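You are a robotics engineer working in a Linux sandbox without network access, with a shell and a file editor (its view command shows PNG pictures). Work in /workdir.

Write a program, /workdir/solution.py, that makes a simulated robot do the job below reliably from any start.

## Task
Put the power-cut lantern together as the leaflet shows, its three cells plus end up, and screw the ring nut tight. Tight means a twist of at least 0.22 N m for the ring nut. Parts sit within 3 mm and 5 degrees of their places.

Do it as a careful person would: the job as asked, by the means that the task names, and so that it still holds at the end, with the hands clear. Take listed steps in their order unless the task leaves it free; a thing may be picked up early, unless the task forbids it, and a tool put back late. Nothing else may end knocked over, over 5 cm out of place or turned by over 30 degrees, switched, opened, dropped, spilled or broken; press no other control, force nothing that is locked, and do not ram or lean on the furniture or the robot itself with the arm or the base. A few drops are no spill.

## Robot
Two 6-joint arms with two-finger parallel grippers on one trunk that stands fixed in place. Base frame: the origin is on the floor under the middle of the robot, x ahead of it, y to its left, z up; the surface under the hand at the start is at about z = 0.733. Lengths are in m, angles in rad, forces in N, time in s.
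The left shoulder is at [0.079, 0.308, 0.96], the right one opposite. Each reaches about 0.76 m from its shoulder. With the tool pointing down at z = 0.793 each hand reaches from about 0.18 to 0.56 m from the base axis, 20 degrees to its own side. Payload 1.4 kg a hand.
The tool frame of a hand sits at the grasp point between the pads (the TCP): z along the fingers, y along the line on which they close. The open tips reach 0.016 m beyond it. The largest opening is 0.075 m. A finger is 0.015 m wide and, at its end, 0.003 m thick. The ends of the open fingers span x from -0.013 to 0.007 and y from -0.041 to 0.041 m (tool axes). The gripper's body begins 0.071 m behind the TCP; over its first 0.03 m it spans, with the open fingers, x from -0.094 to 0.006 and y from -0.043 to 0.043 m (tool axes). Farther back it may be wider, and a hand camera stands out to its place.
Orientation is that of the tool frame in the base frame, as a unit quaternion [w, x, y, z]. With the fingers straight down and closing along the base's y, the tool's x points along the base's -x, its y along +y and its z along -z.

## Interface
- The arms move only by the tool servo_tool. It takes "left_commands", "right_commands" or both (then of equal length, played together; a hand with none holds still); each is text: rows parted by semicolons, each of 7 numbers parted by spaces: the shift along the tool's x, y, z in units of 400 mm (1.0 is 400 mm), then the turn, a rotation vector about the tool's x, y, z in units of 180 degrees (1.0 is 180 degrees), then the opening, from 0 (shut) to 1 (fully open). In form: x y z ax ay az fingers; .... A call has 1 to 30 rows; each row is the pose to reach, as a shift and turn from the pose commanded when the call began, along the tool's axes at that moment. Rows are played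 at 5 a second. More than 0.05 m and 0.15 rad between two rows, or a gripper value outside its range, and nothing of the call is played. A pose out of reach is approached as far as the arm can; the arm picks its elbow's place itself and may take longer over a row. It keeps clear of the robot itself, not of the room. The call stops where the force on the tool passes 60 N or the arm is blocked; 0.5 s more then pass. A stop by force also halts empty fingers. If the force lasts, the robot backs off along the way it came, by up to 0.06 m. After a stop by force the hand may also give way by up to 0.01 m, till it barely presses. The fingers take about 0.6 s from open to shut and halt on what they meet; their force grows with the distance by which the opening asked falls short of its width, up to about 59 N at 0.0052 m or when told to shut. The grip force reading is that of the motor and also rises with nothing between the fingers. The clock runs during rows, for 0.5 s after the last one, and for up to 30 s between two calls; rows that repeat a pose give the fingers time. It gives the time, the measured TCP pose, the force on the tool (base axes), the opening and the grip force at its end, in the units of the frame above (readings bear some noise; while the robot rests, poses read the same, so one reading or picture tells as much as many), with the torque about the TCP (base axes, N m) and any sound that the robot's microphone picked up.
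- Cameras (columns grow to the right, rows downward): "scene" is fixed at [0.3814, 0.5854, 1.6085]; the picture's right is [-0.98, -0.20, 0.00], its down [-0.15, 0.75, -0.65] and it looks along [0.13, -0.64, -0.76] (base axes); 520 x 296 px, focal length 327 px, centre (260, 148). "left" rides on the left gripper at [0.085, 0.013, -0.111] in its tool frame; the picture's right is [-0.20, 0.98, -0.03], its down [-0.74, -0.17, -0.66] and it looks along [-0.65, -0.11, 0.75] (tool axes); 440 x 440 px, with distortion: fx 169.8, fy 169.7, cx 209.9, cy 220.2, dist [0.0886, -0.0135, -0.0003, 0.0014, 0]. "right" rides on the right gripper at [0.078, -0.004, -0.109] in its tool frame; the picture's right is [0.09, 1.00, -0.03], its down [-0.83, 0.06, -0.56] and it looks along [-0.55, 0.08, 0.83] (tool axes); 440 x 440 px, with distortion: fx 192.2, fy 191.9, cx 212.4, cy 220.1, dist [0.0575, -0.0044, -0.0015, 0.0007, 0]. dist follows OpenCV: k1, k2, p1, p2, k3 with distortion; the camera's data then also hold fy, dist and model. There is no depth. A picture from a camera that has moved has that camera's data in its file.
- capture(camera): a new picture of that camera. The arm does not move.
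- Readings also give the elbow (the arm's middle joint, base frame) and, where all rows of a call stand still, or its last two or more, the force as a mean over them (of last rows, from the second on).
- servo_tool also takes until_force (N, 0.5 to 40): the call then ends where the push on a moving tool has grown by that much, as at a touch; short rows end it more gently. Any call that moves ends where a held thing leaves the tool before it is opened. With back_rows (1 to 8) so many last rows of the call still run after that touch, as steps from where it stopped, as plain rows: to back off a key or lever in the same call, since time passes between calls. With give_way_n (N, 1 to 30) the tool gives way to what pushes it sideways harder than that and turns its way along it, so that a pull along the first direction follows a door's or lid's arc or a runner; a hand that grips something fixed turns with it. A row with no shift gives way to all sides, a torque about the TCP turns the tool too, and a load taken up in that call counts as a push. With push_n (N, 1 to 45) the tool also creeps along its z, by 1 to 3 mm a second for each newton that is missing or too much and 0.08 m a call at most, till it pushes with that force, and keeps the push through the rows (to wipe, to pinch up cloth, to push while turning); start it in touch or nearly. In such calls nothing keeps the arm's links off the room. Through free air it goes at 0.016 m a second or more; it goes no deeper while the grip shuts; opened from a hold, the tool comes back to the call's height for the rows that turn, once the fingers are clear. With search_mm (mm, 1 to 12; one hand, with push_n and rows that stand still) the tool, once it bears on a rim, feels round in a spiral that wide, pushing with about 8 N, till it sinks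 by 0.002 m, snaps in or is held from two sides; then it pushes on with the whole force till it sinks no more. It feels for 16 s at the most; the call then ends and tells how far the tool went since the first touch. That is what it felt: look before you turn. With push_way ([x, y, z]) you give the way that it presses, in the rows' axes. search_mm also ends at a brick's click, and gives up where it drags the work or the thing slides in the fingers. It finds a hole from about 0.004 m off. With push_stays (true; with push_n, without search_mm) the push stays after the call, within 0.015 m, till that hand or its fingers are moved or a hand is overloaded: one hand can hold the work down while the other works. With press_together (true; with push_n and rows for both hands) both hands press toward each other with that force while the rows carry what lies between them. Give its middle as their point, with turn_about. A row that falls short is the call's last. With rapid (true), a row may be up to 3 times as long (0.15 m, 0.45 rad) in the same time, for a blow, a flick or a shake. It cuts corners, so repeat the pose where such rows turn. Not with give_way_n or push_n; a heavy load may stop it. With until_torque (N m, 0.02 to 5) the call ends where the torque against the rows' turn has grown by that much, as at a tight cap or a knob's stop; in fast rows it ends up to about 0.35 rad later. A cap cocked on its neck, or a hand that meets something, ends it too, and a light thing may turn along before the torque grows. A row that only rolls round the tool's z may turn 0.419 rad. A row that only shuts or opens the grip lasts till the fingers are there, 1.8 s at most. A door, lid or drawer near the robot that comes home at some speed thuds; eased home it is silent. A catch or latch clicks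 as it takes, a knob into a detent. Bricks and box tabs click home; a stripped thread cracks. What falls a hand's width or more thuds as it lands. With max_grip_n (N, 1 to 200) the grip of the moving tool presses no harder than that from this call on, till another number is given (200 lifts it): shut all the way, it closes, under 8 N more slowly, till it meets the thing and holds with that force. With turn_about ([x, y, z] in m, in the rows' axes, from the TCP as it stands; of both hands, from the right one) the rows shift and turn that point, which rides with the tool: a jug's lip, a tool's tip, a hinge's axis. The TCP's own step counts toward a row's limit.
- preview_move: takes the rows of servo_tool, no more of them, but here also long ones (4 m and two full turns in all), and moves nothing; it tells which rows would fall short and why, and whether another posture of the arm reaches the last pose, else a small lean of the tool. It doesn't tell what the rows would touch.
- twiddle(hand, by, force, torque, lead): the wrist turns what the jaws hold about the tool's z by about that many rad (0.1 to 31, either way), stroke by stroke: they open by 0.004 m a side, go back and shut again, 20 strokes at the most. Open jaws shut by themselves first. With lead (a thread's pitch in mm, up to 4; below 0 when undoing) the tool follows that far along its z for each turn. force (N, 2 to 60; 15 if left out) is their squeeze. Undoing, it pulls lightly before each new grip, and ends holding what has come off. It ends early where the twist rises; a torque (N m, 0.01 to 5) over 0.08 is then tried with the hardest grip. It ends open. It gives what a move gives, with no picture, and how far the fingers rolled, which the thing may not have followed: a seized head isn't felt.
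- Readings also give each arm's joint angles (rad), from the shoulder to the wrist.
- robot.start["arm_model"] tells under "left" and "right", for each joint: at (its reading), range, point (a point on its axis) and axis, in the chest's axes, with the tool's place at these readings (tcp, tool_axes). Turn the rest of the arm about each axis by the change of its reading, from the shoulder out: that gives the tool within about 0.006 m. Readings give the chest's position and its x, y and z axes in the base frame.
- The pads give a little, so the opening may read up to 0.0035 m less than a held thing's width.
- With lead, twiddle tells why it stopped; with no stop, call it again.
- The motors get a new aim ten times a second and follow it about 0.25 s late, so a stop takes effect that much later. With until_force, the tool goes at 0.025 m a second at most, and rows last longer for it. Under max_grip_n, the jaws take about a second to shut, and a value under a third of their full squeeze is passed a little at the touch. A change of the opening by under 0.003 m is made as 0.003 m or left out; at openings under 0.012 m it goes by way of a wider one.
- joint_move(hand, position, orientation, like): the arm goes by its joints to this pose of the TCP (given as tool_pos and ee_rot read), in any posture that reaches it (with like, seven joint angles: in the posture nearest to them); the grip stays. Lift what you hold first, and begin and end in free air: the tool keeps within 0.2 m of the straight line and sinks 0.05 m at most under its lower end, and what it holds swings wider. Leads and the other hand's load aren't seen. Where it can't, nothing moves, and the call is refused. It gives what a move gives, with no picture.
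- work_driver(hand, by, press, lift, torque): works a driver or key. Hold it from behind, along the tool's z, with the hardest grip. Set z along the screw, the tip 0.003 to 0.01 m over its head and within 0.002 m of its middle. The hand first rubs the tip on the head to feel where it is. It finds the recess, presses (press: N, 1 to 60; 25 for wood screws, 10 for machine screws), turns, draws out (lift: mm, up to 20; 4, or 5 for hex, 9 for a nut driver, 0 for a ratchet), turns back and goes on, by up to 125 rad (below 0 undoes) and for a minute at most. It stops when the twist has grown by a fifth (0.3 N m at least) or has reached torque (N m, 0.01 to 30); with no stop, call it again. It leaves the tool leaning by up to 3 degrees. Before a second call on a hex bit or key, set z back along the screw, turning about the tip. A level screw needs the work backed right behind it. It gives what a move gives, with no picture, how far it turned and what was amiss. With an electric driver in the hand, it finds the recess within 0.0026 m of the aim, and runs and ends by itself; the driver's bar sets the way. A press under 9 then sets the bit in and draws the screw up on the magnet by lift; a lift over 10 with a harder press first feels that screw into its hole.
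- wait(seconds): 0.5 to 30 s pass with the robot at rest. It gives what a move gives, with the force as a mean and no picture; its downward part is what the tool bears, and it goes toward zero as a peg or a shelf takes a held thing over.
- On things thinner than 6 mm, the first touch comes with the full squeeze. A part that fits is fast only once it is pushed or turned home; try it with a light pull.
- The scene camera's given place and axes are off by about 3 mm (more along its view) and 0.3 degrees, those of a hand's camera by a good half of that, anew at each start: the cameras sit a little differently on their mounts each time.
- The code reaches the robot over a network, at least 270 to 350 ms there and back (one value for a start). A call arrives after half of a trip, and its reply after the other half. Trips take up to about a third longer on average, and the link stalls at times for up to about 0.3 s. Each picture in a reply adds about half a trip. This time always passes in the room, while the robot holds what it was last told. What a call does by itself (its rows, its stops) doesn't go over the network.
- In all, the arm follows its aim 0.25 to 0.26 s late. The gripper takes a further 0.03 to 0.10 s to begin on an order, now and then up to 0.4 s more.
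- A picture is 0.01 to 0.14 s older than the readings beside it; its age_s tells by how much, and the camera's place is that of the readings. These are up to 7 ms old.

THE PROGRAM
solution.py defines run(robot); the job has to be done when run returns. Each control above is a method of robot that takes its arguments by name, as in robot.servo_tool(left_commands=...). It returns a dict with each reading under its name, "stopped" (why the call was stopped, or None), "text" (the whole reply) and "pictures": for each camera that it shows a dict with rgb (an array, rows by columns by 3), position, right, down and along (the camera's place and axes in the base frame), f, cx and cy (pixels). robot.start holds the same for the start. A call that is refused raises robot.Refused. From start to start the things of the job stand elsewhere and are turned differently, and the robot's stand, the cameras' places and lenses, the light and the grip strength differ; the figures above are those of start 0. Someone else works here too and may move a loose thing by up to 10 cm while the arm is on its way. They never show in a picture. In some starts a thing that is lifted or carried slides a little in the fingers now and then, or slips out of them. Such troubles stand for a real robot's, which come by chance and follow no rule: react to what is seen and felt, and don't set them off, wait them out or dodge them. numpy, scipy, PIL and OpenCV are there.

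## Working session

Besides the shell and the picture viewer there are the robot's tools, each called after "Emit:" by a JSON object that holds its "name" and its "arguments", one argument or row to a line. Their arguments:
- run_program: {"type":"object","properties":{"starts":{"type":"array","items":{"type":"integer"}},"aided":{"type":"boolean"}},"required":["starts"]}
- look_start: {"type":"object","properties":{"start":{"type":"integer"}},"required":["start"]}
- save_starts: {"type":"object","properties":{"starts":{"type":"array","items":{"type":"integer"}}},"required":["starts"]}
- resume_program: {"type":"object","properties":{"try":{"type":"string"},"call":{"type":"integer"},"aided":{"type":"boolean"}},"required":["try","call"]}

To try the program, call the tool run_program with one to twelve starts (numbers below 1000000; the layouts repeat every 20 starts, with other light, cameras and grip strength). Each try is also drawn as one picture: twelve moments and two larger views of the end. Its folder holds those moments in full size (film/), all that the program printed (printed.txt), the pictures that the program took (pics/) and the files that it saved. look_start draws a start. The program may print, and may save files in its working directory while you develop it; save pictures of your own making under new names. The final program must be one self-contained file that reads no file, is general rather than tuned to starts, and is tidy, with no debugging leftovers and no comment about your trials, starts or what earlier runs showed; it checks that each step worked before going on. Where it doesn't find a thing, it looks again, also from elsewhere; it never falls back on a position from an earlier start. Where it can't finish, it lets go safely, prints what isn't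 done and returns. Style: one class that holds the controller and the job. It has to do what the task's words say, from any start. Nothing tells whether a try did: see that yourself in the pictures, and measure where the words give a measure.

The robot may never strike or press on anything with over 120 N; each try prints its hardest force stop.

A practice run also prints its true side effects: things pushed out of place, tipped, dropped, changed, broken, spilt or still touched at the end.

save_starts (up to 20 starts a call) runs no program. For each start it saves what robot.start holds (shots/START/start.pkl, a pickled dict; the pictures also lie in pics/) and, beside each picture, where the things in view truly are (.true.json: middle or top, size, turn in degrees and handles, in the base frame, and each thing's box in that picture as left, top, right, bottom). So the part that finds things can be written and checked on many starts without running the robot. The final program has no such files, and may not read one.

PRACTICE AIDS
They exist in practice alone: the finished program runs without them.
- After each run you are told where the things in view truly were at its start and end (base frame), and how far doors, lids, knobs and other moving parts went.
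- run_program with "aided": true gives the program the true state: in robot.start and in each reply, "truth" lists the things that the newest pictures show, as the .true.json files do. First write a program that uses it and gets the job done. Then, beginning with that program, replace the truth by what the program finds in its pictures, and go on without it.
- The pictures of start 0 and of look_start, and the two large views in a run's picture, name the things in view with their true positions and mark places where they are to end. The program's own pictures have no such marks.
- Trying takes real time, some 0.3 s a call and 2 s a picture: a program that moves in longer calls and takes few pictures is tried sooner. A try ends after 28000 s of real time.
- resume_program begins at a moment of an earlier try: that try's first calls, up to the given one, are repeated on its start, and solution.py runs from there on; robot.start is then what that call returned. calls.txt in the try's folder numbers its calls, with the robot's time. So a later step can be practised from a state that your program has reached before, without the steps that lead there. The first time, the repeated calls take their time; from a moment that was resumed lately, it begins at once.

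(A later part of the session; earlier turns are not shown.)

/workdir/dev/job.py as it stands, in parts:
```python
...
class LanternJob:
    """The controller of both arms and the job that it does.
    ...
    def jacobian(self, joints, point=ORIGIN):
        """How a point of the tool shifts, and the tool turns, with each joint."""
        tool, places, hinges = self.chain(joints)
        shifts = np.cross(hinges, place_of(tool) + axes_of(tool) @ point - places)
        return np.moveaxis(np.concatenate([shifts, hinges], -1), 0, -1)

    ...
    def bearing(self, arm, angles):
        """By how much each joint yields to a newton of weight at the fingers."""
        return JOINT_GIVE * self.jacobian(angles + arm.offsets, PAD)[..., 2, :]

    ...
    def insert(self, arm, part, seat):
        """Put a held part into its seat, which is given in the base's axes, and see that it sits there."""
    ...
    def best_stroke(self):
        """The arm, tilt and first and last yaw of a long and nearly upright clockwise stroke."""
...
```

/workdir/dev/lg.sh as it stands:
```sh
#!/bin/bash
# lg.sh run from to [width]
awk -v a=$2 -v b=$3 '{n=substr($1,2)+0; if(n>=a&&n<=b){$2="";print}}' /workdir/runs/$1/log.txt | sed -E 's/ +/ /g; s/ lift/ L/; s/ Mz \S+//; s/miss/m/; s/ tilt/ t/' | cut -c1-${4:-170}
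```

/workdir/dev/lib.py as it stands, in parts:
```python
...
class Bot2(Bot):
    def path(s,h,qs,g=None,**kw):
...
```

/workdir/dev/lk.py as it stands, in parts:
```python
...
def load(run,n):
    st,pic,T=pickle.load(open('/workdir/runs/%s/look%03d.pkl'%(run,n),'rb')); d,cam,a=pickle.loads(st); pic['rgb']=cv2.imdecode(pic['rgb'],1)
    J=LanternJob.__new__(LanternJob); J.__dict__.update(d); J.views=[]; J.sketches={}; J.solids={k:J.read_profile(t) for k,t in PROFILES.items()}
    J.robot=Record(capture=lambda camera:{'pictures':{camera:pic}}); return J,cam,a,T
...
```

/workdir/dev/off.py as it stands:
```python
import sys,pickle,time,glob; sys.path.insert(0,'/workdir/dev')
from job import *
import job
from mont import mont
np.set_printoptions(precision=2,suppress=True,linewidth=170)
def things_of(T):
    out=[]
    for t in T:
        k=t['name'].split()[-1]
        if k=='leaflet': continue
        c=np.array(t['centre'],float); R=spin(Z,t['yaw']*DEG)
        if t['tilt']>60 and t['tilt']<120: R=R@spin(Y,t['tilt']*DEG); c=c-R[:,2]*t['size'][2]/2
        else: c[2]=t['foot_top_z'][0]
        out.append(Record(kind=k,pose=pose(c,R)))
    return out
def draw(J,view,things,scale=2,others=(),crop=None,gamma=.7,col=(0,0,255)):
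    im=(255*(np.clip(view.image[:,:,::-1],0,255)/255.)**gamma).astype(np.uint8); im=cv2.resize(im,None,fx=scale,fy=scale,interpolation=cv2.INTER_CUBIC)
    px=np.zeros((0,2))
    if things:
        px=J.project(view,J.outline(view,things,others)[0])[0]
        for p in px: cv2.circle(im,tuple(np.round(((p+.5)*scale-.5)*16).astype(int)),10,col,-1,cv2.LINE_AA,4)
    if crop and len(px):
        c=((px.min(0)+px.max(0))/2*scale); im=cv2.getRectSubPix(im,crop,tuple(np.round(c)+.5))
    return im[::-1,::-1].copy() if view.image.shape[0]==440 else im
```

View /workdir/start0/pics/000_scene.png

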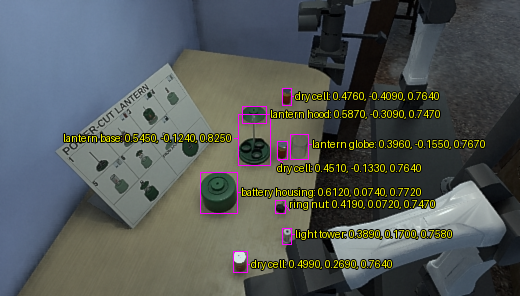

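```bash
cd /workdir/dev; ./lg.sh 024_start2 45 212 150
```

```text
#45 look right fix -2.0 -0.4 -0.7 [ hd87 ce*58 ] CATCH cell 6 1 4/1 -5 0
#45 INSERT cell right
#46 r travel bring m 0.8 1.6 3.1 L 1.06 w 32.1 Fz -2 rel 1.5 2.9 83.6 t -0.6 -0.2
#47 look right fix 0.7 1.9 0.6 rel 2.0 3.8 83.7 t -1.2 2.4 true 1 6 83 [ ho53 ce74 gl50 ba*24 ce*57 ]
#48 l travel watch m 0.2 0.4 -0.2 L 0.00 w 75.0 Fz -3 rel 2.0 3.8 83.7 t -1.2 2.4
#49 look left fix -1.7 -1.3 -0.1 rel 2.0 4.1 83.6 t -1.2 2.4 true 1 6 83 [ ho56 hd49 ce59 nu69 ba52 ce65 ] CATCH table
#50 r slide lower m -0.3 -0.3 -6.4 L 0.57 w 32.1 Fz -1 rel -0.6 -0.5 74.6 t 0.4 0.2
#51 r slide lower m 1.4 0.5 1.0 L 0.57 w 32.1 Fz 1 rel 1.6 0.6 52.0 t -0.3 -0.2
#52 r slide thread m 0.9 0.2 3.4 L 0.57 w 32.1 Fz 1 rel 1.3 0.4 24.3 t -0.4 -0.3
#53 look right fix -0.2 0.6 -0.5 rel 1.3 0.5 23.7 t -0.2 -0.4 true 1 1 24 [ ho43 ce55 gl22 ba*24 ce*70 ]
#54 look left fix 0.0 0.2 -0.1 rel 1.2 0.6 23.6 t -0.2 -0.3 true 1 1 24 [ ho54 hd53 ce61 nu69 ba53 ce40 ]
#55 r slide settle m 0.3 -0.6 0.0 L 0.57 w 32.1 Fz 1 rel 0.4 -0.6 19.0 t -0.2 -0.0
#56 r slide lower m -0.2 -0.9 -1.9 L 0.57 w 32.1 Fz 2 rel -0.4 -1.0 0.1 t 0.2 0.1
#57 look right fix -0.1 0.7 -0.5 rel -0.5 -1.5 -0.4 t 0.3 0.3 true -0 -0 -0 [ ho45 ce39 gl20 ba*21 ce*47 ]
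#58 look left fix -0.1 -0.1 0.0 rel -0.6 -1.2 -0.5 t 0.3 0.4 true -0 -0 -0 [ ho54 hd51 ce59 nu66 ba52 ]
#60 r slide release m -1.5 -0.6 -5.5 L 0.00 w 42.1 Fz -3 rel -0.6 -1.2 -0.5 t 0.3 0.4
#61 look right fix -0.5 -1.4 -3.1 rel 0.0 -2.5 0.3 t 0.6 0.6 true 0 -0 -0 [ ho38 ce54 gl27 ba*54 ] CATCH table CATCH base 1 0 0/0 -0 2
#62 look left fix -0.0 -0.1 0.1 rel -0.2 -1.6 -0.0 t 0.6 0.4 true 0 -0 -0 [ ho55 hd56 ce59 nu66 ba55 ]
#62 SEATED cell rel -0.2 -1.6 -0.0 t 0.6 0.4
#62 STEP
#62 PICK cell left angle 55 [ 0.2813 -0.2723 0.7601]
#63 r travel park m -0.6 -0.5 2.0 L 0.00 w 42.1 Fz 2
#64 l travel pick m 0.4 -0.8 5.3 L 0.00 w 55.0 Fz 2
#65 look left fix -2.8 -1.0 1.2 [ ce*70 ] CATCH table
#66 l slide pick m 1.5 -2.3 4.4 L 0.00 w 55.0 Fz 2
#67 look left fix 2.2 0.2 -1.3 [ ce*47 ] CATCH table CATCH cell -1 0 -0/-0 -0 1
#68 l slide settle m 2.2 -3.8 6.4 L 0.00 w 55.0 Fz 2
#69 l slide settle m -0.2 0.3 -0.5 L 0.00 w 55.0 Fz 2
#71 l slide hoist m 1.0 -2.3 -2.4 L 0.90 w 32.1 Fz -3
#72 look left fix -0.0 -0.3 -0.3 [ ce*57 ]
#72 INSERT cell left
#74 l travel bring m -0.1 -2.9 5.2 L 1.31 w 32.1 Fz -0 rel 0.7 -3.0 85.2 t -0.9 0.2
#75 look left fix 0.9 1.5 -0.8 rel 2.3 -1.5 84.2 t -1.1 0.3 true 2 -2 84 [ hd70 ba*50 ce*46 ] CATCH table
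#76 r travel watch m 0.0 0.0 -1.9 L 0.00 w 42.1 Fz -2 rel 2.3 -1.5 84.2 t -1.1 0.3
#77 look right fix -1.0 -2.2 -0.4 rel 2.4 -1.6 84.2 t -1.1 0.3 true 2 -2 84 [ ho38 ce75 to43 gl53 ba63 ce63 ] CATCH table
#78 l slide lower m 0.2 0.5 -0.8 L 1.05 w 32.1 Fz -1 rel 0.1 0.3 80.3 t 0.2 0.3
#79 l slide lower m 1.6 -0.3 -0.0 L 1.05 w 32.1 Fz 1 rel 1.9 -0.5 51.0 t -0.4 0.2
#80 l slide thread m 0.4 -0.2 -1.1 L 1.05 w 32.1 Fz 2 rel 0.2 -0.2 19.9 t 0.2 -0.0
#81 look left fix -1.6 -2.4 0.5 rel -1.2 -1.1 20.5 t 0.6 -0.5 true -1 -2 20 [ hd75 ce80 ba*34 ce*51 ] CATCH table
#82 look right fix -0.2 -0.0 0.1 rel -1.1 -1.3 20.3 t 0.8 -0.8 true -1 -2 20 [ ho41 ce69 gl51 ba63 ce31 ]
#83 l slide settle m -0.1 -0.1 0.4 L 1.05 w 32.1 Fz 1 rel -0.3 -0.1 19.4 t 0.2 -0.0
#84 l slide lower m 3.5 -5.2 13.5 L 1.05 w 32.1 Fz 6 rel 4.6 -6.6 15.6 t -1.4 1.8
#85 l jiggle lower m 8.5 -5.1 12.2 L 1.05 w 32.1 Fz 2 rel 10.4 -6.1 15.9 t -2.4 1.3
#86 l slide thread m -1.5 1.7 -1.8 L 1.05 w 32.1 Fz -3 rel -2.1 2.1 19.2 t 0.8 -0.5
#87 look left fix -3.0 -0.4 -1.3 rel -4.4 1.7 17.9 t 1.2 -0.8 true -5 1 17 [ ce73 ba*35 ce*45 ] CATCH table
#88 look right fix -0.2 0.1 0.1 rel -4.3 1.6 17.8 t 1.2 -0.9 true -5 0 17 [ ho41 ce70 gl54 ba63 ce36 ]
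#89 l slide settle m 0.0 -0.3 0.4 L 1.05 w 32.1 Fz 0 rel 0.2 -0.4 19.5 t -0.1 0.1
#90 l slide lower m 6.4 -4.2 12.3 L 1.05 w 32.1 Fz 5 rel 8.1 -5.2 14.4 t -2.0 1.3
#91 l jiggle lower m 9.4 -4.5 12.3 L 1.05 w 32.1 Fz 2 rel 11.3 -5.1 14.9 t -2.3 0.8
#92 l slide thread m -2.3 0.9 -2.5 L 1.05 w 32.1 Fz -2 rel -2.7 1.1 18.5 t 0.6 -0.2
#93 look left fix 0.1 -0.5 -0.7 rel -2.6 0.7 17.8 t 0.7 -0.3 true -3 0 18 [ ce71 ba*34 ce*51 ]
#94 look right fix -0.1 0.1 0.1 rel -2.6 0.7 17.8 t 0.7 -0.4 true -3 0 18 [ ho39 ce68 gl54 ba63 ce36 ]
#95 l slide settle m 1.2 -0.6 1.5 L 1.05 w 32.1 Fz -2 rel 1.5 -0.7 20.6 t -0.4 0.2
#96 l slide settle m -0.1 0.5 -0.3 L 1.05 w 32.1 Fz -4 rel -0.0 0.6 18.7 t -0.1 -0.1
#97 l slide lower m 5.9 -2.4 12.0 L 1.05 w 32.1 Fz 4 rel 7.5 -3.1 14.2 t -1.8 1.0
#98 l jiggle lower m 9.1 -3.9 11.9 L 1.05 w 32.1 Fz 2 rel 11.2 -4.7 14.2 t -2.5 0.9
#99 l slide thread m -4.7 0.7 -2.9 L 1.05 w 32.1 Fz -4 rel -5.8 1.2 18.2 t 1.5 -0.5
#100 look left fix 0.2 0.0 -0.2 rel -5.8 1.3 17.9 t 1.6 -0.7 true -5 0 18 [ hd72 ce80 ba*42 ce*51 ]
#101 look right fix -0.0 0.1 0.1 rel -5.7 1.1 17.8 t 1.6 -0.7 true -6 0 18 [ ho41 ce69 gl53 ba63 ce33 ]
#102 l slide settle m 0.2 -0.7 0.8 L 1.05 w 32.1 Fz 0 rel 0.4 -0.8 19.8 t -0.2 0.2
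#103 l slide lower m 6.2 -3.6 12.1 L 1.05 w 32.1 Fz 3 rel 8.0 -4.7 14.3 t -2.2 1.4
#104 l jiggle lower m 8.5 -4.1 11.9 L 1.05 w 32.1 Fz 1 rel 10.2 -4.8 14.4 t -2.1 0.9
#104 MISHAP the cell doesn't go in advance > insert > thread
#106 l slide hoist m -2.8 1.3 -5.3 L 0.90 w 32.1 Fz -4
#107 STEP
#107 INSERT cell left
#108 r travel park m -1.0 -0.1 3.5 L 0.00 w 54.0 Fz 2 rel 6.7 -2.9 74.6 t -1.3 0.5
#109 l travel bring m 1.5 -0.4 1.2 L 0.90 w 32.1 Fz -3 rel 1.8 -0.4 81.2 t -0.4 0.1
#110 look left fix 1.6 0.8 -0.1 rel 2.8 0.0 81.3 t -0.6 0.4 true 2 0 81 [ hd69 ba*47 ce*45 ] CATCH table
#111 r travel watch m -0.7 -0.6 -2.8 L 0.00 w 54.0 Fz -0 rel 2.9 -0.0 81.3 t -0.6 0.5
#112 look right fix -0.6 -0.4 -0.5 rel 2.9 -0.0 81.5 t -0.6 0.6 true 2 0 81 [ ho35 ce68 to39 gl41 ba57 ]
#113 l slide lower m 0.6 -0.2 0.1 L 0.83 w 32.1 Fz -3 rel 0.7 -0.2 81.1 t -0.2 0.0
#114 l slide lower m 0.5 0.3 1.0 L 0.83 w 32.1 Fz 0 rel 0.9 0.3 52.1 t -0.5 0.0
#115 l slide thread m 1.1 -0.2 1.2 L 0.83 w 32.1 Fz 1 rel 1.0 -0.2 22.2 t 0.1 -0.0
#116 look left fix -0.3 -0.2 2.2 rel 1.2 0.2 24.4 t 0.0 -0.3 true 0 -1 24 [ hd78 ce83 ba*33 ce*51 ] CATCH table
#117 look right fix -0.0 0.0 0.1 rel 1.1 0.3 24.4 t 0.0 -0.3 true 1 -1 24 [ ho21 ce67 to50 gl42 ba56 ce37 ]
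#118 l slide settle m -0.6 -0.3 -0.3 L 0.83 w 32.1 Fz 2 rel -0.6 -0.3 18.6 t 0.1 -0.0
#119 l slide lower m -0.0 -0.5 0.1 L 0.83 w 32.1 Fz 2 rel -0.0 -0.5 2.1 t -0.0 0.1
#120 l slide lower m 0.9 -0.8 4.8 L 0.83 w 32.1 Fz 4 rel 1.1 -0.9 -0.2 t -0.3 0.2
#121 look left fix -0.7 0.3 0.2 rel 0.3 -0.5 0.4 t -0.3 -0.2 true -1 -2 -0 [ hd70 ce49 ba*31 ce*31 ]
#122 look right fix 0.1 0.1 0.1 rel 0.1 -0.1 0.3 t -0.2 -0.5 true -1 -2 -0 [ ce66 gl42 ba53 ]
#124 l slide release m 0.6 -0.2 -0.8 L 0.00 w 42.1 Fz -2 rel 0.1 -0.1 0.3 t -0.2 -0.5
#125 look left fix -2.2 -5.3 -2.2 rel -0.1 0.5 0.1 t -0.3 -0.3 true 1 -2 -0 [ ho69 hd74 ce82 ba*46 ] CATCH table CATCH base 2 3 -0/0 -0 5
#126 look right fix -0.1 -0.3 0.0 rel -0.1 0.5 0.0 t -0.2 -0.6 true 1 -2 -0 [ ho31 ce60 to34 gl42 ba51 ]
#126 SEATED cell rel -0.1 0.5 0.0 t -0.2 -0.6
#126 STEP
#126 PICK cell right angle 50 [0.4351 0.1199 0.7599]
#127 l travel park m -1.4 -0.2 3.5 L 0.00 w 42.1 Fz -2
#128 r travel pick m -0.3 -0.5 -1.5 L 0.00 w 54.0 Fz 1
#129 look right fix -0.0 0.7 0.9 [ ho41 ce*34 to52 gl46 ba32 ] CATCH cell 3 0 1/0 -0 11
#130 r slide pick m 0.6 0.8 1.0 L 0.00 w 54.0 Fz 3
#131 look right fix 1.1 0.7 1.1 [ ho51 ce*28 to30 gl54 ba38 ] CATCH table
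#132 r slide settle m -0.6 -1.1 1.5 L 0.00 w 54.0 Fz 2
#133 r slide settle m 0.8 1.3 1.4 L 0.00 w 54.0 Fz 1
#134 r slide settle m 0.3 -0.8 -0.5 L 0.00 w 54.0 Fz 2
#136 r slide hoist m -1.8 -2.9 -4.6 L 0.90 w 32.2 Fz -4
#137 look right fix -2.6 -1.9 -4.5 [ to44 gl49 ba31 ce*33 ] CATCH table CATCH cell 0 0 1/-0 0 -0
#137 INSERT cell right
#138 r travel bring m 0.8 0.4 -3.9 L 0.83 w 32.2 Fz -2 rel 0.9 0.4 76.6 t 0.1 0.1
#139 look right fix 0.7 3.5 1.3 rel 1.0 2.1 78.1 t -0.3 0.0 true 1 2 77 [ ho48 ba*35 ce*40 ] CATCH table CATCH base 1 -1 -0/-0 -0 -2
#140 l travel watch m 0.2 -0.5 0.5 L 0.00 w 42.1 Fz 2 rel 1.1 2.2 78.1 t -0.3 -0.0
#141 look left fix 0.9 0.0 1.4 rel 1.1 2.2 77.9 t -0.0 0.1 true 1 2 77 [ ho68 hd72 ba48 ce45 ] CATCH table
#142 r slide lower m -0.7 -1.5 -1.3 L 0.84 w 32.2 Fz 1 rel -0.6 -1.7 49.8 t 0.0 0.1
#143 r slide thread m -0.5 0.2 0.0 L 0.84 w 32.2 Fz 1 rel -0.4 0.1 21.1 t -0.0 0.0
#144 look right fix 3.2 -1.2 2.1 rel 0.5 -0.7 23.2 t 0.1 -0.2 true 1 -1 23 [ ho40 ba*33 ce*57 ] CATCH table
#145 look left fix 0.0 -0.0 -0.1 rel 0.8 -0.5 23.1 t 0.2 -0.2 true 1 -1 23 [ ho69 ba46 ce54 ]
#146 r slide settle m -0.5 0.4 0.9 L 0.84 w 32.2 Fz 1 rel -0.6 0.5 19.9 t 0.1 -0.1
#147 r slide lower m -0.3 -0.4 -0.2 L 0.84 w 32.2 Fz 0 rel -0.4 -0.6 1.7 t 0.1 0.2
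#148 r slide lower m 0.6 0.3 4.6 L 0.84 w 32.2 Fz 3 rel 0.6 0.3 -0.5 t -0.1 0.1
#149 look right fix 0.2 1.1 0.6 rel 0.8 0.9 0.1 t 0.1 0.1 true 0 -0 0 [ ho39 ba*31 ce*37 ]
#150 look left fix -0.1 -0.1 -0.0 rel 0.5 0.8 0.1 t 0.1 0.1 true 0 -0 0 [ ho66 ba45 ce29 ]
#152 r slide release m -0.3 -0.2 -0.8 L 0.00 w 42.1 Fz -2 rel 0.5 0.8 0.1 t 0.1 0.1
#153 look right fix -2.3 -3.7 -2.9 rel 1.3 -0.3 0.0 t -0.4 0.1 true 1 -0 0 [ ho31 ba*45 ] CATCH table
#154 look left fix -0.0 -0.0 -0.0 rel 1.1 -0.3 -0.0 t -0.2 0.1 true 1 -0 0 [ ho69 ba45 ]
#154 SEATED cell rel 1.1 -0.3 -0.0 t -0.2 0.1
#154 STEP
#154 PICK housing left angle 55 [0.5738 0.1571 0.7652]
#155 r travel park m -0.1 -0.6 2.6 L 0.00 w 42.1 Fz -1
#156 l travel pick m -0.4 0.1 -0.4 L 0.00 w 49.1 Fz -2
#157 look left fix -0.6 -0.4 -0.8 [ ho*68 ba64 ] CATCH table
#158 l slide pick m 1.2 -0.2 1.3 L 0.00 w 49.1 Fz 2
#159 look left fix -0.1 0.4 1.0 [ ho*51 ba42 ] CATCH table CATCH housing 3 1 0/-0 -0 4
#160 l slide settle m 0.2 0.4 0.1 L 0.00 w 49.1 Fz 2
#162 l slide hoist m -1.1 0.1 -1.1 L 0.80 w 39.1 Fz -3
#163 look left fix -3.6 -0.5 -1.7 [ ba53 ho*59 ] CATCH table CATCH housing 1 -0 1/-0 -1 -0
#163 INSERT housing left
#164 l travel bring m 1.3 0.4 2.3 L 0.94 w 39.1 Fz -2 rel 2.8 -0.4 192.9 t -0.3 -0.1
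#165 look left fix 1.3 -0.4 1.7 rel 3.6 -1.0 194.7 t -0.4 0.0 true 4 -3 193 [ ho*52 ] CATCH table
#166 r travel watch m -1.1 0.3 3.6 L 0.00 w 42.1 Fz 2 rel 4.9 -1.6 195.6 t -0.6 0.2
#167 look right fix 0.3 -0.1 2.5 rel 5.4 -2.9 195.0 t -0.7 0.1 true 5 -3 193 [ to45 gl41 ba56 ho38 ]
#168 l slide lower m 1.7 -1.9 4.7 L 1.16 w 39.1 Fz 1 rel 2.3 -2.5 178.7 t -0.5 0.5
#169 l slide lower m 0.1 0.1 0.8 L 1.16 w 39.1 Fz -0 rel 0.2 0.1 144.8 t -0.1 0.0
#170 l slide thread m 2.5 -0.2 3.7 L 1.16 w 39.1 Fz 0 rel 3.2 -0.4 117.6 t -0.6 0.1
#171 look left fix -1.0 -3.0 0.9 rel 2.9 -3.0 118.6 t -0.7 0.3 true 3 -3 118 [ ba*60 ho*59 ] CATCH table
#172 look right fix -0.3 0.2 -0.9 rel 2.8 -2.6 119.3 t -0.7 0.3 true 3 -3 118 [ to44 gl39 ba52 ho47 ]
#173 l slide settle m 1.3 -0.2 0.7 L 1.16 w 39.1 Fz 1 rel 1.8 -0.3 112.7 t -0.4 0.1
#174 l slide settle m -0.7 0.9 -2.5 L 1.16 w 39.1 Fz 1 rel -0.8 1.1 109.5 t 0.1 -0.2
#175 l slide settle m -0.5 -0.4 -0.1 L 1.16 w 39.1 Fz -2 rel -0.6 -0.5 111.9 t 0.1 0.1
#176 l slide lower m 1.3 -2.1 9.8 L 1.16 w 39.1 Fz 3 rel 2.6 -3.1 104.7 t -1.0 0.8
#177 l jiggle lower m 2.0 -1.3 9.7 L 1.16 w 39.1 Fz 1 rel 2.9 -2.2 104.7 t -0.6 0.7
#178 l slide thread m 1.4 0.5 -1.7 L 1.16 w 39.1 Fz -4 rel 1.5 0.4 112.2 t -0.1 0.1
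#179 look left fix -2.6 3.9 -2.9 rel -0.8 3.4 109.2 t 0.1 -0.1 true 1 1 109 [ ba*56 ho*54 ] CATCH table CATCH base 1 -1 0/-0 -0 1
#180 look right fix -0.0 0.3 -0.3 rel 0.1 2.3 108.3 t 0.3 -0.1 true 1 2 109 [ to44 gl40 ba49 ho46 ]
#181 l slide settle m -0.3 0.6 -0.3 L 1.16 w 39.1 Fz -4 rel -0.8 0.9 111.7 t 0.3 -0.2
#182 l slide lower m 4.4 -1.6 7.0 L 1.16 w 39.1 Fz 2 rel 5.6 -2.1 102.1 t -0.9 0.4
#183 l slide lower m 10.1 -5.3 25.8 L 1.16 w 39.1 Fz 6 rel 15.9 -8.3 101.2 t -4.3 2.2
#184 l jiggle lower m 5.9 -2.7 11.9 L 1.16 w 39.1 Fz 2 rel 8.4 -4.0 101.3 t -1.9 1.0
#184 MISHAP the housing sticks advance > insert > thread
#186 l slide hoist m 0.2 1.4 -2.2 L 0.80 w 39.1 Fz -3
#187 STEP
#187 INSERT housing left
#188 r travel park m 0.0 -0.6 -0.8 L 0.00 w 54.2 Fz -4 rel 8.8 -2.1 188.2 t -1.8 0.8
#189 l travel bring m -0.8 0.2 0.8 L 0.80 w 39.1 Fz -2 rel -0.8 0.1 190.9 t 0.0 0.1
#190 look left fix -2.1 -1.5 3.0 rel -7.6 6.8 194.4 t 4.2 -6.1 true -5 1 187 [ ho*51 ] CATCH table CATCH housing -5 1 3/1 4 3
#191 r travel watch m -0.1 0.9 -2.1 L 0.00 w 54.2 Fz 2 rel -7.7 6.9 194.3 t 4.2 -6.1
#192 look right fix -0.5 -0.1 0.7 rel -7.5 6.6 193.7 t 4.2 -6.1 true -5 1 187 [ nu79 ba43 ho28 ]
#193 l slide lower m 0.6 -0.3 1.4 L 0.69 w 39.1 Fz 0 rel 1.2 0.0 175.1 t -0.0 0.0
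#194 l slide lower m -2.1 0.7 -1.5 L 0.69 w 39.1 Fz 1 rel -2.5 0.6 142.4 t 0.4 0.2
#195 l slide thread m 2.8 0.4 0.3 L 0.69 w 39.1 Fz 2 rel 3.0 0.9 114.2 t -0.1 -0.3
#196 look left fix 1.3 -0.8 -1.6 rel 4.5 -0.2 112.6 t -0.2 -0.3 true 4 -0 113 [ ba*70 ho*66 ] CATCH table
#197 look right fix 0.2 0.3 -0.3 rel 4.1 0.5 113.7 t -0.2 -0.3 true 4 -0 113 [ nu79 ba43 ho45 ]
#198 l slide settle m 0.0 0.0 -1.8 L 0.69 w 39.1 Fz -2 rel 0.0 0.0 110.1 t 0.0 0.0
#199 l slide lower m -0.3 -0.1 -0.2 L 0.69 w 39.1 Fz 2 rel -0.6 -0.1 94.8 t 0.2 0.1
#200 l slide lower m 0.0 -0.0 1.6 L 0.69 w 39.1 Fz 1 rel 0.2 0.0 76.5 t -0.1 0.0
#201 l slide lower m -0.2 0.2 -0.7 L 0.69 w 39.1 Fz 2 rel -0.3 0.4 44.3 t 0.1 -0.0
#202 l slide thread m -0.2 0.3 -0.4 L 0.69 w 39.1 Fz 0 rel -0.3 0.5 14.5 t 0.1 -0.1
#203 look left fix -0.3 0.4 -1.3 rel -1.3 2.7 13.1 t 0.3 0.0 true 0 -0 14 [ ho*63 ] CATCH table CATCH base 3 1 1/0 -0 -7
#204 look right fix 0.1 0.2 -0.0 rel -1.1 2.4 13.0 t 0.2 0.1 true 0 -0 14 [ nu79 ho48 ]
#205 l slide settle m -0.9 0.4 -1.0 L 0.69 w 39.1 Fz 1 rel -1.0 0.5 12.0 t 0.1 -0.1
#206 l slide lower m -1.6 1.1 1.3 L 0.69 w 39.1 Fz 4 rel -2.0 1.4 -2.7 t 0.3 -0.2
#207 look left fix 0.0 0.2 1.7 rel -0.3 0.2 -1.1 t 0.4 -0.5 true 0 -1 0 [ ho*56 ] CATCH base 1 1 0/-0 0 5
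#208 look right fix 0.1 0.0 0.0 rel -0.2 -0.0 -1.1 t 0.3 -0.4 true 0 -1 0 [ nu78 ho45 ]
#210 l slide release m 0.3 -0.2 1.1 L 0.00 w 47.0 Fz -2 rel -0.2 -0.0 -1.1 t 0.3 -0.4
#211 look left fix -3.5 -3.1 0.4 rel -1.0 0.7 0.3 t 0.1 0.1 true 0 -1 0 [ ba*70 ] CATCH table
#212 look right fix 0.2 0.1 0.1 rel -0.3 -0.6 -0.2 t 0.1 0.0 true 0 -1 0 [ nu80 ba45 ]
#212 SEATED housing rel -0.3 -0.6 -0.2 t 0.1 0.0
#212 STEP
#212 PICK tower left angle 40 [0.4449 0.2693 0.7553]
```

```bash
cd /workdir/dev; cat aud.py; ./lg.sh 024_start2 341 400 170
```

```text
from lk import *
from multiprocessing import Pool
def one(f):
    run,n=f.split('/')[-2],int(f[-7:-4]); J,cam,a,T=load(run,n); v=J.look(cam,*a); out=[]; T=things_of(T); rng=np.random.default_rng(n)
    for t in J.things:
        e=min([norm(J.middle(t)-J.middle(x)) for x in T if x.kind==t.kind]+[9])
        if .025<e<8: continue
        tag=t.kind+('/held' if J.holder(t) else '/in' if t.parent is J.base else '')
        for absent in (0,1):
            if absent:
                if t.parent is not J.table or t is J.base: continue
                g=Record(kind=t.kind,pose=pose(spin(Z,rng.uniform(0,7))@X*rng.uniform(.05,.1))@t.pose)
                if J.footroom(t.kind,J.middle(g),J.others(t))<0: continue
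            sk=J.sketch(v,[g] if absent else J.riders(t),J.others(t))
            if len(sk.points)>20 and len(sk.spots)>20: out.append((tag,absent,cam.name=='scene',J.likeness(v,sk,np.eye(4)[None])[0],run,n))
    return out
if __name__=='__main__':
    files=[]
    for a in sys.argv[1:]:
        run,lo,hi=a.split(':'); files+=[f for f in sorted(glob.glob('/workdir/runs/%s/look*.pkl'%run)) if int(lo)<=int(f[-7:-4])<=int(hi)]
    D=sum(Pool(2).map(one,files),[])
    for k in sorted({d[:2] for d in D}):
        x=sorted((d[3:] for d in D if d[:2]==k)); w=x[-1 if k[1] else 0]
        print(k,len(x),np.round(np.percentile([d[0] for d in x],[0,3,10,50,90,97,100]),2),w[1][4:],w[2])
#341 look left fix 0.1 0.0 0.2 rel 1.3 -0.2 -0.4 t -0.4 -0.3 true 0 -0 0 [ ba37 ]
#341 SEATED hood rel 1.3 -0.2 -0.4 t -0.4 -0.3
#341 STEP
#341 PICK nut left angle 80 [ 0.3375 -0.0677 0.743 ]
#342 r travel park m -1.1 0.2 3.6 L 0.00 w 46.3 Fz 1
#344 l travel pick m 0.7 1.8 3.2 L 0.00 w 50.3 Fz 1
#345 look left fix -1.7 -1.9 -0.2 [ nu*90 ] CATCH table
#346 l slide pick m 0.0 0.5 -2.9 L 0.00 w 50.3 Fz 1
#347 look left fix -2.0 -1.4 -0.2 [ nu*89 ] CATCH table
#348 l slide settle m 1.0 -1.1 1.3 L 0.00 w 50.3 Fz 1
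#349 l slide settle m 0.4 1.0 -0.1 L 0.00 w 50.3 Fz 0
#351 l slide hoist m 0.3 -0.4 0.6 L 0.30 w 27.2 Fz -3
#352 look left fix 0.0 0.0 -0.0 [ nu*77 ]
#352 INSERT nut left
#354 l travel bring m 1.5 2.7 -2.6 L -0.07 w 27.2 Fz 2 rel 1.2 2.5 30.5 t 0.5 -0.6
#355 look left fix 0.3 -2.7 1.0 rel 1.8 -0.1 31.6 t 0.5 -0.6 true -1 -0 32 [ ba*43 nu*66 ] CATCH table
#356 r travel watch m -0.1 -0.6 -0.8 L 0.00 w 46.3 Fz -4 rel 2.0 -0.2 32.1 t 0.4 -0.5
#357 look right fix 0.6 -1.6 0.4 rel 1.2 -0.1 31.8 t 0.2 -0.5 true -1 -0 32 [ ba36 ]
#358 l slide thread m -1.3 2.2 0.1 L 0.25 w 27.2 Fz 3 rel -1.2 2.3 14.5 t 0.0 0.2
#359 look left fix 0.3 -0.2 -0.2 rel -0.9 2.2 14.1 t 0.2 0.3 true -3 3 15 [ ba*28 nu*45 ]
#360 look right fix 0.2 -0.0 0.1 rel -1.2 2.2 14.1 t -0.1 0.4 true -3 3 15 [ ba34 ]
#361 l slide settle m -0.1 0.4 -0.6 L 0.25 w 27.2 Fz 0 rel -0.2 0.4 11.9 t 0.2 -0.1
#362 l slide lower m 0.8 -0.2 4.0 L 0.25 w 27.2 Fz 4 rel 0.9 -0.0 -0.6 t -0.6 0.1
#363 look left fix -0.0 -0.4 0.0 rel 1.1 -0.6 -0.6 t -0.7 0.1 true 0 -0 1 [ ba*22 ]
#364 look right fix 0.0 0.1 -0.0 rel 0.9 -0.6 -0.8 t -1.1 0.1 true 0 -0 1 [ ba39 ]
#366 l slide release m -0.2 -0.5 1.3 L 0.00 w 38.1 Fz -1 rel 0.9 -0.6 -0.8 t -1.1 0.1
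#367 look left fix 1.0 1.5 -1.2 rel 0.9 -0.5 -0.3 t 0.1 -0.2 true 0 -0 1 [ ba*59 ] CATCH table
#368 look right fix 0.0 0.0 -0.0 rel 0.9 -0.5 -0.2 t -0.4 -0.0 true 0 -0 1 [ ba44 ]
#368 SEATED nut rel 0.9 -0.5 -0.2 t -0.4 -0.0
#368 STEP
#369 r travel park m -0.6 0.4 4.5 L 0.00 w 46.3 Fz 2
#370 l travel screw m -0.6 -0.4 0.2 L 0.00 w 50.1 Fz 2
#371 look left fix -0.8 -3.1 1.4 [([0.515, 0.036, 0.822], -22.0, 0), ([0.515, 0.036, 0.925], 176.0, 0)] [ ba*40 ] CATCH table
#372 l slide screw m -0.2 1.7 0.4 L 0.00 w 50.1 Fz -2
#373 l circle screw m 0.8 -0.2 3.8 L 0.00 w 50.1 Fz -1
#374 look left fix -0.2 0.2 0.4 [([0.515, 0.036, 0.822], -22.0, 0), ([0.515, 0.036, 0.925], 176.0, 0)] [ ba*39 ] CATCH base 1 -1 -0/-0 -0 2
#375 l slide settle m 1.1 0.1 2.5 L 0.00 w 50.1 Fz 2
#377 l circle wind m 0.5 1.3 0.7 L -2.00 w 26.7 Fz 3
#378 l circle wind m -0.1 1.2 0.2 L -3.00 w 26.7 Fz 2
#379 l circle wind m -0.4 1.5 -0.4 L -4.00 w 26.7 Fz 2
#380 l circle wind m -0.0 0.8 0.7 L 0.00 w 26.7 Fz 4
#382 l circle wind m 0.3 0.4 4.4 L 0.00 w 49.7 Fz -2
#383 look left fix 1.0 -1.1 0.1 [([0.515, 0.036, 0.822], -22.0, 0), ([0.515, 0.036, 0.924], 55.0, 0)] [ ba*43 ] CATCH table
#384 l slide settle m 1.2 -0.2 -0.8 L 0.00 w 49.7 Fz 1
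#385 MISHAP the grip on the nut reads 34 mm advance > screw > wind
#387 STEP
#388 l travel screw m -1.3 0.8 0.4 L 0.00 w 49.7 Fz 1
#389 look left fix 0.0 -2.3 1.3 [([0.515, 0.036, 0.822], -22.0, 0), ([0.515, 0.036, 0.924], 55.0, 0)] [ ba*46 ] CATCH table
#390 l slide screw m -1.1 1.5 2.2 L 0.00 w 49.7 Fz -2
#391 l circle screw m 0.5 0.6 4.1 L 0.00 w 49.7 Fz -2
#392 look left fix -0.2 -0.4 0.4 [([0.515, 0.036, 0.822], -22.0, 0), ([0.515, 0.036, 0.924], 55.0, 0)] [ ba*42 ]
#393 l slide settle m -2.7 1.0 -5.7 L 0.00 w 49.7 Fz -1
#394 l slide settle m 6.0 -5.7 11.0 L 0.00 w 49.7 Fz 2
#395 l slide settle m 1.8 -1.8 2.0 L 0.00 w 49.7 Fz 1
#396 l slide settle m -3.1 2.3 -2.5 L 0.00 w 49.7 Fz 2
#398 l circle wind m -2.3 1.6 -1.3 L -5.00 w 26.7 Fz 5
#399 l circle wind m -2.4 3.4 -3.1 L -6.60 w 26.7 Fz 4
#400 l circle wind m -0.8 4.2 -3.1 L -7.60 w 26.7 Fz 5
```

```bash
cd /workdir; grep -h -B3 '!!' runs/01[3-9]*/log.txt runs/02*/log.txt | grep -v look | cut -c1-190 | head -50
```

```text
#163 t367 r slide lower miss 8.4 -7.0 5.6 lift 0.43 w 17.1 Fz 4 Mz 0.07  rel 9.8 -7.9 0.7 tilt -2.3 1.4
#166 !! heard: thud
--
#515 t1222 l circle wind miss 1.5 6.1 -3.5 lift -11.50 w 26.9 Fz 10 Mz 0.12 
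#516 t1226 l circle wind miss 4.9 5.2 -2.4 lift -11.50 w 26.9 Fz 9 Mz 0.09 
#517 t1228 l circle wind miss 2.7 1.6 2.8 lift 0.00 w 26.6 Fz 2 Mz 0.05 
#518 !! left hand out of reach, approached as far as the arm can: row 1 (row 1: the arm can't take that pose from this posture; short by 0.0 m and 0.052 rad)
```

```bash
cd /workdir; grep -rl -i -E "slip|left the|leaves|no longer" runs/*/printed.txt runs/*/log.txt runs/*/calls.txt 2>/dev/null; for f in runs/013_start*/printed.txt runs/015_start*/printed.txt; do echo $f; tail -n 2 $f | cut -c1-250; done; cd dev; ./lg.sh 024_start2 400 452 170 | sed -E 's/\(\[0.515, 0.036, 0.822\], //'
```

```text
runs/008_start2/printed.txt
runs/013_start13/printed.txt
runs/015_start26/printed.txt
runs/021_start12/printed.txt
runs/013_start12/printed.txt
    raise RuntimeError(f"the grip on the {part.kind} reads {self.width(arm) / MM:.0f} mm")
RuntimeError: the grip on the tower reads 0 mm
runs/013_start13/printed.txt
    raise RuntimeError(f"the {arm.name} arm was stopped: {self.reply['stopped']}")
RuntimeError: the left arm was stopped: stopped in row 6 (left hand): the held thing left the tool; the commanded pose is now the measured one
runs/013_start6/printed.txt
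    raise RuntimeError(f"the grip on the {part.kind} reads {self.width(arm) / MM:.0f} mm")
RuntimeError: the grip on the housing reads 39 mm
runs/015_start12/printed.txt
cell 2.2 True; cell 2.4 True; cell 3.4 True; housing 5.1 True; tower 2.8 True; globe 2.2 True; hood 2.5 True; nut 4.8 True; 
runs/015_start26/printed.txt
cell 2.3 True; cell 2.2 True; cell 2.5 True;   #88 stopped in row 9 (right hand): the held thing left the tool; the commanded pose is now the measured one
EXC run:12 > pick:1131 > slide:460 > follow:428 > play:386 RuntimeError('stopped in row 9 (right hand): the held thing left the tool; the commanded pose is now the measured one')
runs/015_start32/printed.txt
cell 2.1 True; cell 2.5 True; EXC run:13 > insert:1203 RuntimeError("the cell doesn't go in")
runs/015_start33/printed.txt
cell 2.2 True; cell 2.4 True; cell 3.5 True; housing 5.3 True; EXC run:13 > insert:1203 RuntimeError("the housing doesn't go in")
runs/015_start6/printed.txt
cell 2.1 True; cell 2.6 True; cell 2.5 True; EXC run:12 > pick:1127 RuntimeError('the grip on the cell reads 0 mm')
runs/015_start7/printed.txt
cell 2.0 True; cell 2.3 True; cell 4.4 True; housing 5.1 True; tower 1.9 True; globe 2.0 True; hood 2.6 True; nut 8.6 False; 
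#400 l circle wind m -0.8 4.2 -3.1 L -7.60 w 26.7 Fz 5
#401 l circle wind m -0.3 3.1 -0.3 L 0.00 w 26.7 Fz 2
#403 l circle wind m 0.1 0.2 4.1 L 0.00 w 49.7 Fz -1
#404 look left fix 1.8 -0.9 0.9 [-22.0, 0), ([0.515, 0.036, 0.924], -66.0, 0)] [ ba*44 ] CATCH table
#405 l slide settle m -1.0 0.9 -3.4 L 0.00 w 49.7 Fz 0
#406 l slide settle m 2.5 -1.2 2.9 L 0.00 w 49.7 Fz -1
#407 l slide settle m 0.8 -1.4 0.4 L 0.00 w 49.7 Fz 1
#409 l circle wind m -0.8 1.1 -2.2 L -8.60 w 26.7 Fz 8
#410 l circle wind m -2.6 2.5 -4.8 L -11.40 w 26.7 Fz 9
#411 l circle wind m -1.1 5.7 -4.9 L -13.90 w 26.7 Fz 11
#412 l circle wind m 0.7 3.4 -0.6 L 0.00 w 26.7 Fz -1
#414 l circle wind m 0.6 0.5 5.2 L 0.00 w 49.8 Fz -3
#415 look left fix 0.7 -1.7 -0.4 [([0.514, 0.036, 0.822], -22.0, 0), ([0.514, 0.036, 0.924], 174.0, 0)] [ ba*39 ] CATCH table
#416 l slide settle m -0.5 -1.4 -2.9 L 0.00 w 49.8 Fz 0
#417 l slide settle m -0.8 -0.3 -2.5 L 0.00 w 49.8 Fz -2
#419 l circle wind m -6.5 2.5 -3.9 L -13.60 w 26.7 Fz 12
#420 l circle wind m -6.8 5.6 -5.0 L -13.60 w 26.7 Fz 13
#421 l circle wind m -2.4 6.6 -3.7 L -12.40 w 26.7 Fz 9
#422 l circle wind m -2.8 2.8 0.2 L 0.00 w 26.7 Fz 0
#424 l circle wind m 0.9 -0.7 6.0 L 0.00 w 49.7 Fz 1
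#425 look left fix 1.6 -1.3 -0.5 [([0.513, 0.035, 0.822], -23.0, 0), ([0.513, 0.035, 0.923], 52.0, 0)] [ ba*48 ] CATCH table
#426 l slide settle m 0.8 -0.2 -2.7 L 0.00 w 49.7 Fz 1
#427 MISHAP the grip on the nut reads 34 mm advance > screw > wind
#429 STEP
#431 l travel screw m 0.3 -1.9 -0.8 L 0.00 w 49.8 Fz 2
#432 look left fix 2.1 -0.9 1.7 [([0.513, 0.035, 0.822], -23.0, 0), ([0.513, 0.035, 0.923], 52.0, 0)] [ ba*45 ] CATCH table
#433 l slide screw m -0.3 1.7 1.5 L 0.00 w 49.8 Fz -1
#434 l circle screw m 1.9 -0.7 5.3 L 0.00 w 49.8 Fz 1
#435 look left fix 1.4 -1.7 -0.7 [([0.513, 0.035, 0.822], -23.0, 0), ([0.513, 0.035, 0.923], 52.0, 0)] [ ba*36 ] CATCH table
#436 l slide settle m 0.3 -0.9 -3.6 L 0.00 w 49.8 Fz 2
#437 l slide settle m 2.7 -2.6 3.6 L 0.00 w 49.8 Fz -1
#438 l slide settle m -2.7 1.4 -4.2 L 0.00 w 49.8 Fz 0
#439 l slide settle m 7.3 -6.3 16.5 L 0.00 w 49.8 Fz 0
#440 MISHAP the grip on the nut reads 3 mm advance > screw > wind
#442 STEP
#443 l travel screw m -0.5 -0.2 1.2 L 0.00 w 50.3 Fz 2
#444 look left fix 0.8 -2.5 1.8 [([0.513, 0.035, 0.822], -23.0, 0), ([0.513, 0.035, 0.923], 33.0, 0)] [ ba*39 ] CATCH table
#445 l slide screw m -0.1 -0.5 3.5 L 0.00 w 50.3 Fz -1
#446 l circle screw m -1.2 0.9 3.2 L 0.00 w 50.3 Fz -2
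#447 look left fix 2.1 0.6 0.9 [([0.513, 0.035, 0.822], -23.0, 0), ([0.513, 0.035, 0.923], 33.0, 0)] [ ba*37 ] CATCH table
#448 l slide settle m -1.3 1.5 -6.0 L 0.00 w 50.3 Fz -0
#449 l slide settle m -2.1 0.6 0.9 L 0.00 w 50.3 Fz -2
#450 l slide settle m 1.1 -0.8 4.4 L 0.00 w 50.3 Fz -3
#451 l slide settle m 0.0 0.2 -2.6 L 0.00 w 50.3 Fz 2
#452 MISHAP the grip on the nut reads 34 mm advance > screw > wind
```

```bash
cd /workdir; ls runs/024_start2 | grep -v -E "^(look|v[0-9]|state)"; sed -n 392,398p runs/024_start2/calls.txt | cut -c1-400; cat dev/bl.py | head -40; tail -5 runs/024_start2/printed.txt
```

```text
calls.txt
film
film.png
log.txt
pics
printed.txt
solution.py
392 977.2 s capture
393 980.1 s servo_tool
394 982.0 s servo_tool
395 984.5 s servo_tool
396 986.8 s servo_tool
397 988.5 s servo_tool
398 992.0 s servo_tool
from lk import *
from multiprocessing import Pool
def one(f):
    run,n=f.split('/')[-2],int(f[-7:-4]); J,cam,a,T=load(run,n)
    if cam.name=='scene': return None
    arm=J.arms[cam.name=='right']; J.doubt[arm.hand.slots,arm.hand.slots]+=np.diag(([3,3,3,.5,.5,.5]*MM_DEG)**2)
    pre=(arm.root.pose,arm.offsets,arm.hand.local,arm.camera.local,J.table.pose)
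    v=J.look(cam,*a); th={i:t.pose for i,t in enumerate(J.parts) if t in J.things and t.parent is J.table and t is not J.base and not t.misses}
    s=J.slopes(cam,carry(cam.pose,.14*Z))[:3]-np.mean([J.slopes(J.parts[i],carry(cam.pose,.14*Z))[:3]*0 for i in th] or [0],0)
    return dict(run=run,n=n,arm=cam.name,motors=arm.motors,angles=arm.angles,command=arm.command,way=arm.way,borne=arm.lift*J.bearing(arm,arm.angles),hand=arm.hand.pose,pre=pre,nth=len(J.outline(v,[J.parts[i] for i in th],J.things)[0]))
if __name__=='__main__':
    files=[]
    for a in sys.argv[1:]:
        run,lo,hi=a.split(':'); files+=[f for f in sorted(glob.glob('/workdir/runs/%s/look*.pkl'%run)) if int(lo)<=int(f[-7:-4])<=int(hi)]
    pickle.dump([x for x in Pool(2).map(one,files) if x],open('/tmp/bl.pkl','wb'))
Trying again: the grip on the nut reads 3 mm.
Trying again: the grip on the nut reads 34 mm.
Trying again: the grip on the nut reads 35 mm.
Not done: tightening the nut.
real 1362 s, cpu 158 s
```

```bash
cd /workdir/dev; cat > /tmp/q.py <<'E'
import sys; sys.path.insert(0,'/workdir/dev')
from lk import *
np.set_printoptions(precision=3)
for n in (374,383,392,404,415,425,435,447):
    J,cam,a,T=load('024_start2',n); arm=J.arms[0]
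    print(n,arm.motors,'cmd-mot',np.round(1000*(arm.command-arm.motors+JOINT_SAG)),'ang-mot',np.round(1000*(arm.angles-arm.motors),1),arm.way)
s=J.best_stroke(); print(s.tilt/DEG,s.first/DEG,s.last/DEG, arm.offsets)
print(np.linalg.svd(J.jacobian(arm.angles+arm.offsets,PAD)*np.array([1,1,1,.2,.2,.2])[:,None])[1])
print(np.linalg.inv(J.jacobian(arm.angles+arm.offsets,PAD))[:,:3])
print(J.jacobian(arm.angles+arm.offsets,PAD)[:3])
E
python3 /tmp/q.py
```

```text
374 [-0.597  0.956  0.651  1.292  0.448 -1.161] cmd-mot [-10.  28.  -4.  15.  15. -16.] ang-mot [-0.3  0.9  0.6 -0.9 -1.9 -0.5] [-1.  1. -1.  1.  1. -1.]
383 [-0.597  0.973  0.619  1.308  0.45  -1.162] cmd-mot [-10.  27.  -1.  10.  14. -15.] ang-mot [-0.5 -0.2  0.6 -0.9 -1.9 -0.1] [-1.  1. -1.  1.  1. -1.]
392 [-0.598  0.965  0.635  1.302  0.452 -1.162] cmd-mot [-10.  28.  -2.  11.  13. -15.] ang-mot [ 0.3  0.4  0.6 -0.9 -1.9 -0.3] [-1.  1. -1.  1.  1. -1.]
404 [-0.598  0.963  0.637  1.296  0.449 -1.161] cmd-mot [-10.  37. -18.  22.  16. -16.] ang-mot [ 0.3  1.5 -0.2 -0.9 -1.9 -0.6] [-1.  1. -1.  1.  1. -1.]
415 [-0.6    0.976  0.613  1.312  0.453 -1.164] cmd-mot [ -7.  24.   7.   5.  13. -14.] ang-mot [ 2.5 -1.5  0.6 -0.9 -1.9  0.6] [-1.  1. -1.  1.  1. -1.]
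425 [-0.6    0.978  0.605  1.314  0.449 -1.164] cmd-mot [ -7.  21.  15.   3.  17. -14.] ang-mot [ 3.  -1.5  0.6 -0.9 -1.8  0.6] [-1.  1. -1.  1.  1. -1.]
435 [-0.607  1.064  0.441  1.435  0.473 -1.264] cmd-mot [ -7.  24.   6.  15.  14. -15.] ang-mot [ 3.1 -1.5  0.6 -0.9 -1.9 -0.1] [-1.  1. -1.  1.  1. -1.]
447 [-0.602  1.024  0.522  1.4    0.471 -1.26 ] cmd-mot [-12.  47. -40.  32.  17. -20.] ang-mot [-1.9  1.5 -0.6  0.9 -1.9 -0.6] [-1.  1. -1.  1.  1. -1.]
25.0 25.0 -85.0 [-0.008 -0.004 -0.    -0.007  0.018  0.091]
[0.678 0.594 0.313 0.207 0.143 0.018]
[[  1.14    1.627   0.   ]
 [ 10.196  -8.417   3.629]
 [-19.599  16.262 -11.101]
 [  8.811  -8.689   7.472]
 [ -0.233  -0.332  -0.   ]
 [  1.263   1.802   0.   ]]
[[ 0.262 -0.034 -0.147 -0.202  0.092 -0.025]
 [ 0.454  0.024  0.103  0.142  0.148  0.037]
 [-0.    -0.502 -0.277 -0.034  0.045 -0.   ]]
```

```bash
cd /workdir/dev; cat > /tmp/q.py <<'E'
import sys; sys.path.insert(0,'/workdir/dev')
from lk import *
R=[]
for f in sorted(glob.glob('/workdir/runs/024*/look*.pkl')):
    st,pic,T=pickle.load(open(f,'rb')); d,cam,a=pickle.loads(st)
    if cam.name=='scene': continue
    J=LanternJob.__new__(LanternJob); J.__dict__.update(d)
    arm=J.arms[cam.name=='right']
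    e=arm.command-arm.motors+JOINT_SAG-arm.way*JOINT_LAG-arm.lift*J.bearing(arm,arm.angles)
    R.append(np.r_[arm.motors[2],1000*e,1000*e*arm.way,1000*J.jacobian(arm.angles,PAD)[:3]@e])
R=np.array(R)
for lo,hi in zip([0,.55,.7,.85,1,1.3,1.7],[.55,.7,.85,1,1.3,1.7,3]):
    m=(R[:,0]>lo)&(R[:,0]<=hi); print(lo,hi,m.sum(),'rms',np.sqrt((R[m,1:7]**2).mean(0)).round(1),'mean*way',np.median(R[m,7:13],0).round(1),'tip',np.sqrt((R[m,13:]**2).mean(0)).round(1))
E
python3 /tmp/q.py
```

```text
0 0.55 11 rms [ 3.6 19.  30.  20.8  4.7  3.2] mean*way [ 3.9 15.  14.7  8.8  4.6  1.9] tip [1.7 1.6 4.3]
0.55 0.7 16 rms [ 3.  16.7 28.  18.9  4.4  3.2] mean*way [2.9 8.2 1.4 2.2 3.6 0.8] tip [1.3 1.2 4.6]
0.7 0.85 10 rms [ 1.5 14.1 23.7  9.   3.9  4.5] mean*way [ 1.2 13.1  6.7  4.   2.  -1.1] tip [2.1 1.4 4.6]
0.85 1 17 rms [ 1.8 12.3  8.5  6.8  3.2  3.6] mean*way [ 1.1 12.   2.   0.2  0.3 -2.8] tip [1.3 1.2 5.5]
1 1.3 61 rms [ 2.2 14.8  9.6 14.9  5.3  4. ] mean*way [ 1.1  6.8  0.2 -1.9  1.6 -2.6] tip [2.  1.6 8.7]
1.3 1.7 130 rms [2.6 9.7 6.9 9.8 5.9 3.4] mean*way [ 1.6  3.3  2.1 -0.3  2.5 -1.1] tip [4.2 1.5 6.4]
1.7 3 209 rms [ 2.7  8.6  5.5 11.4  5.2  4.2] mean*way [ 1.   0.3  0.3  0.2  0.3 -1. ] tip [3.3 1.5 4.6]
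```

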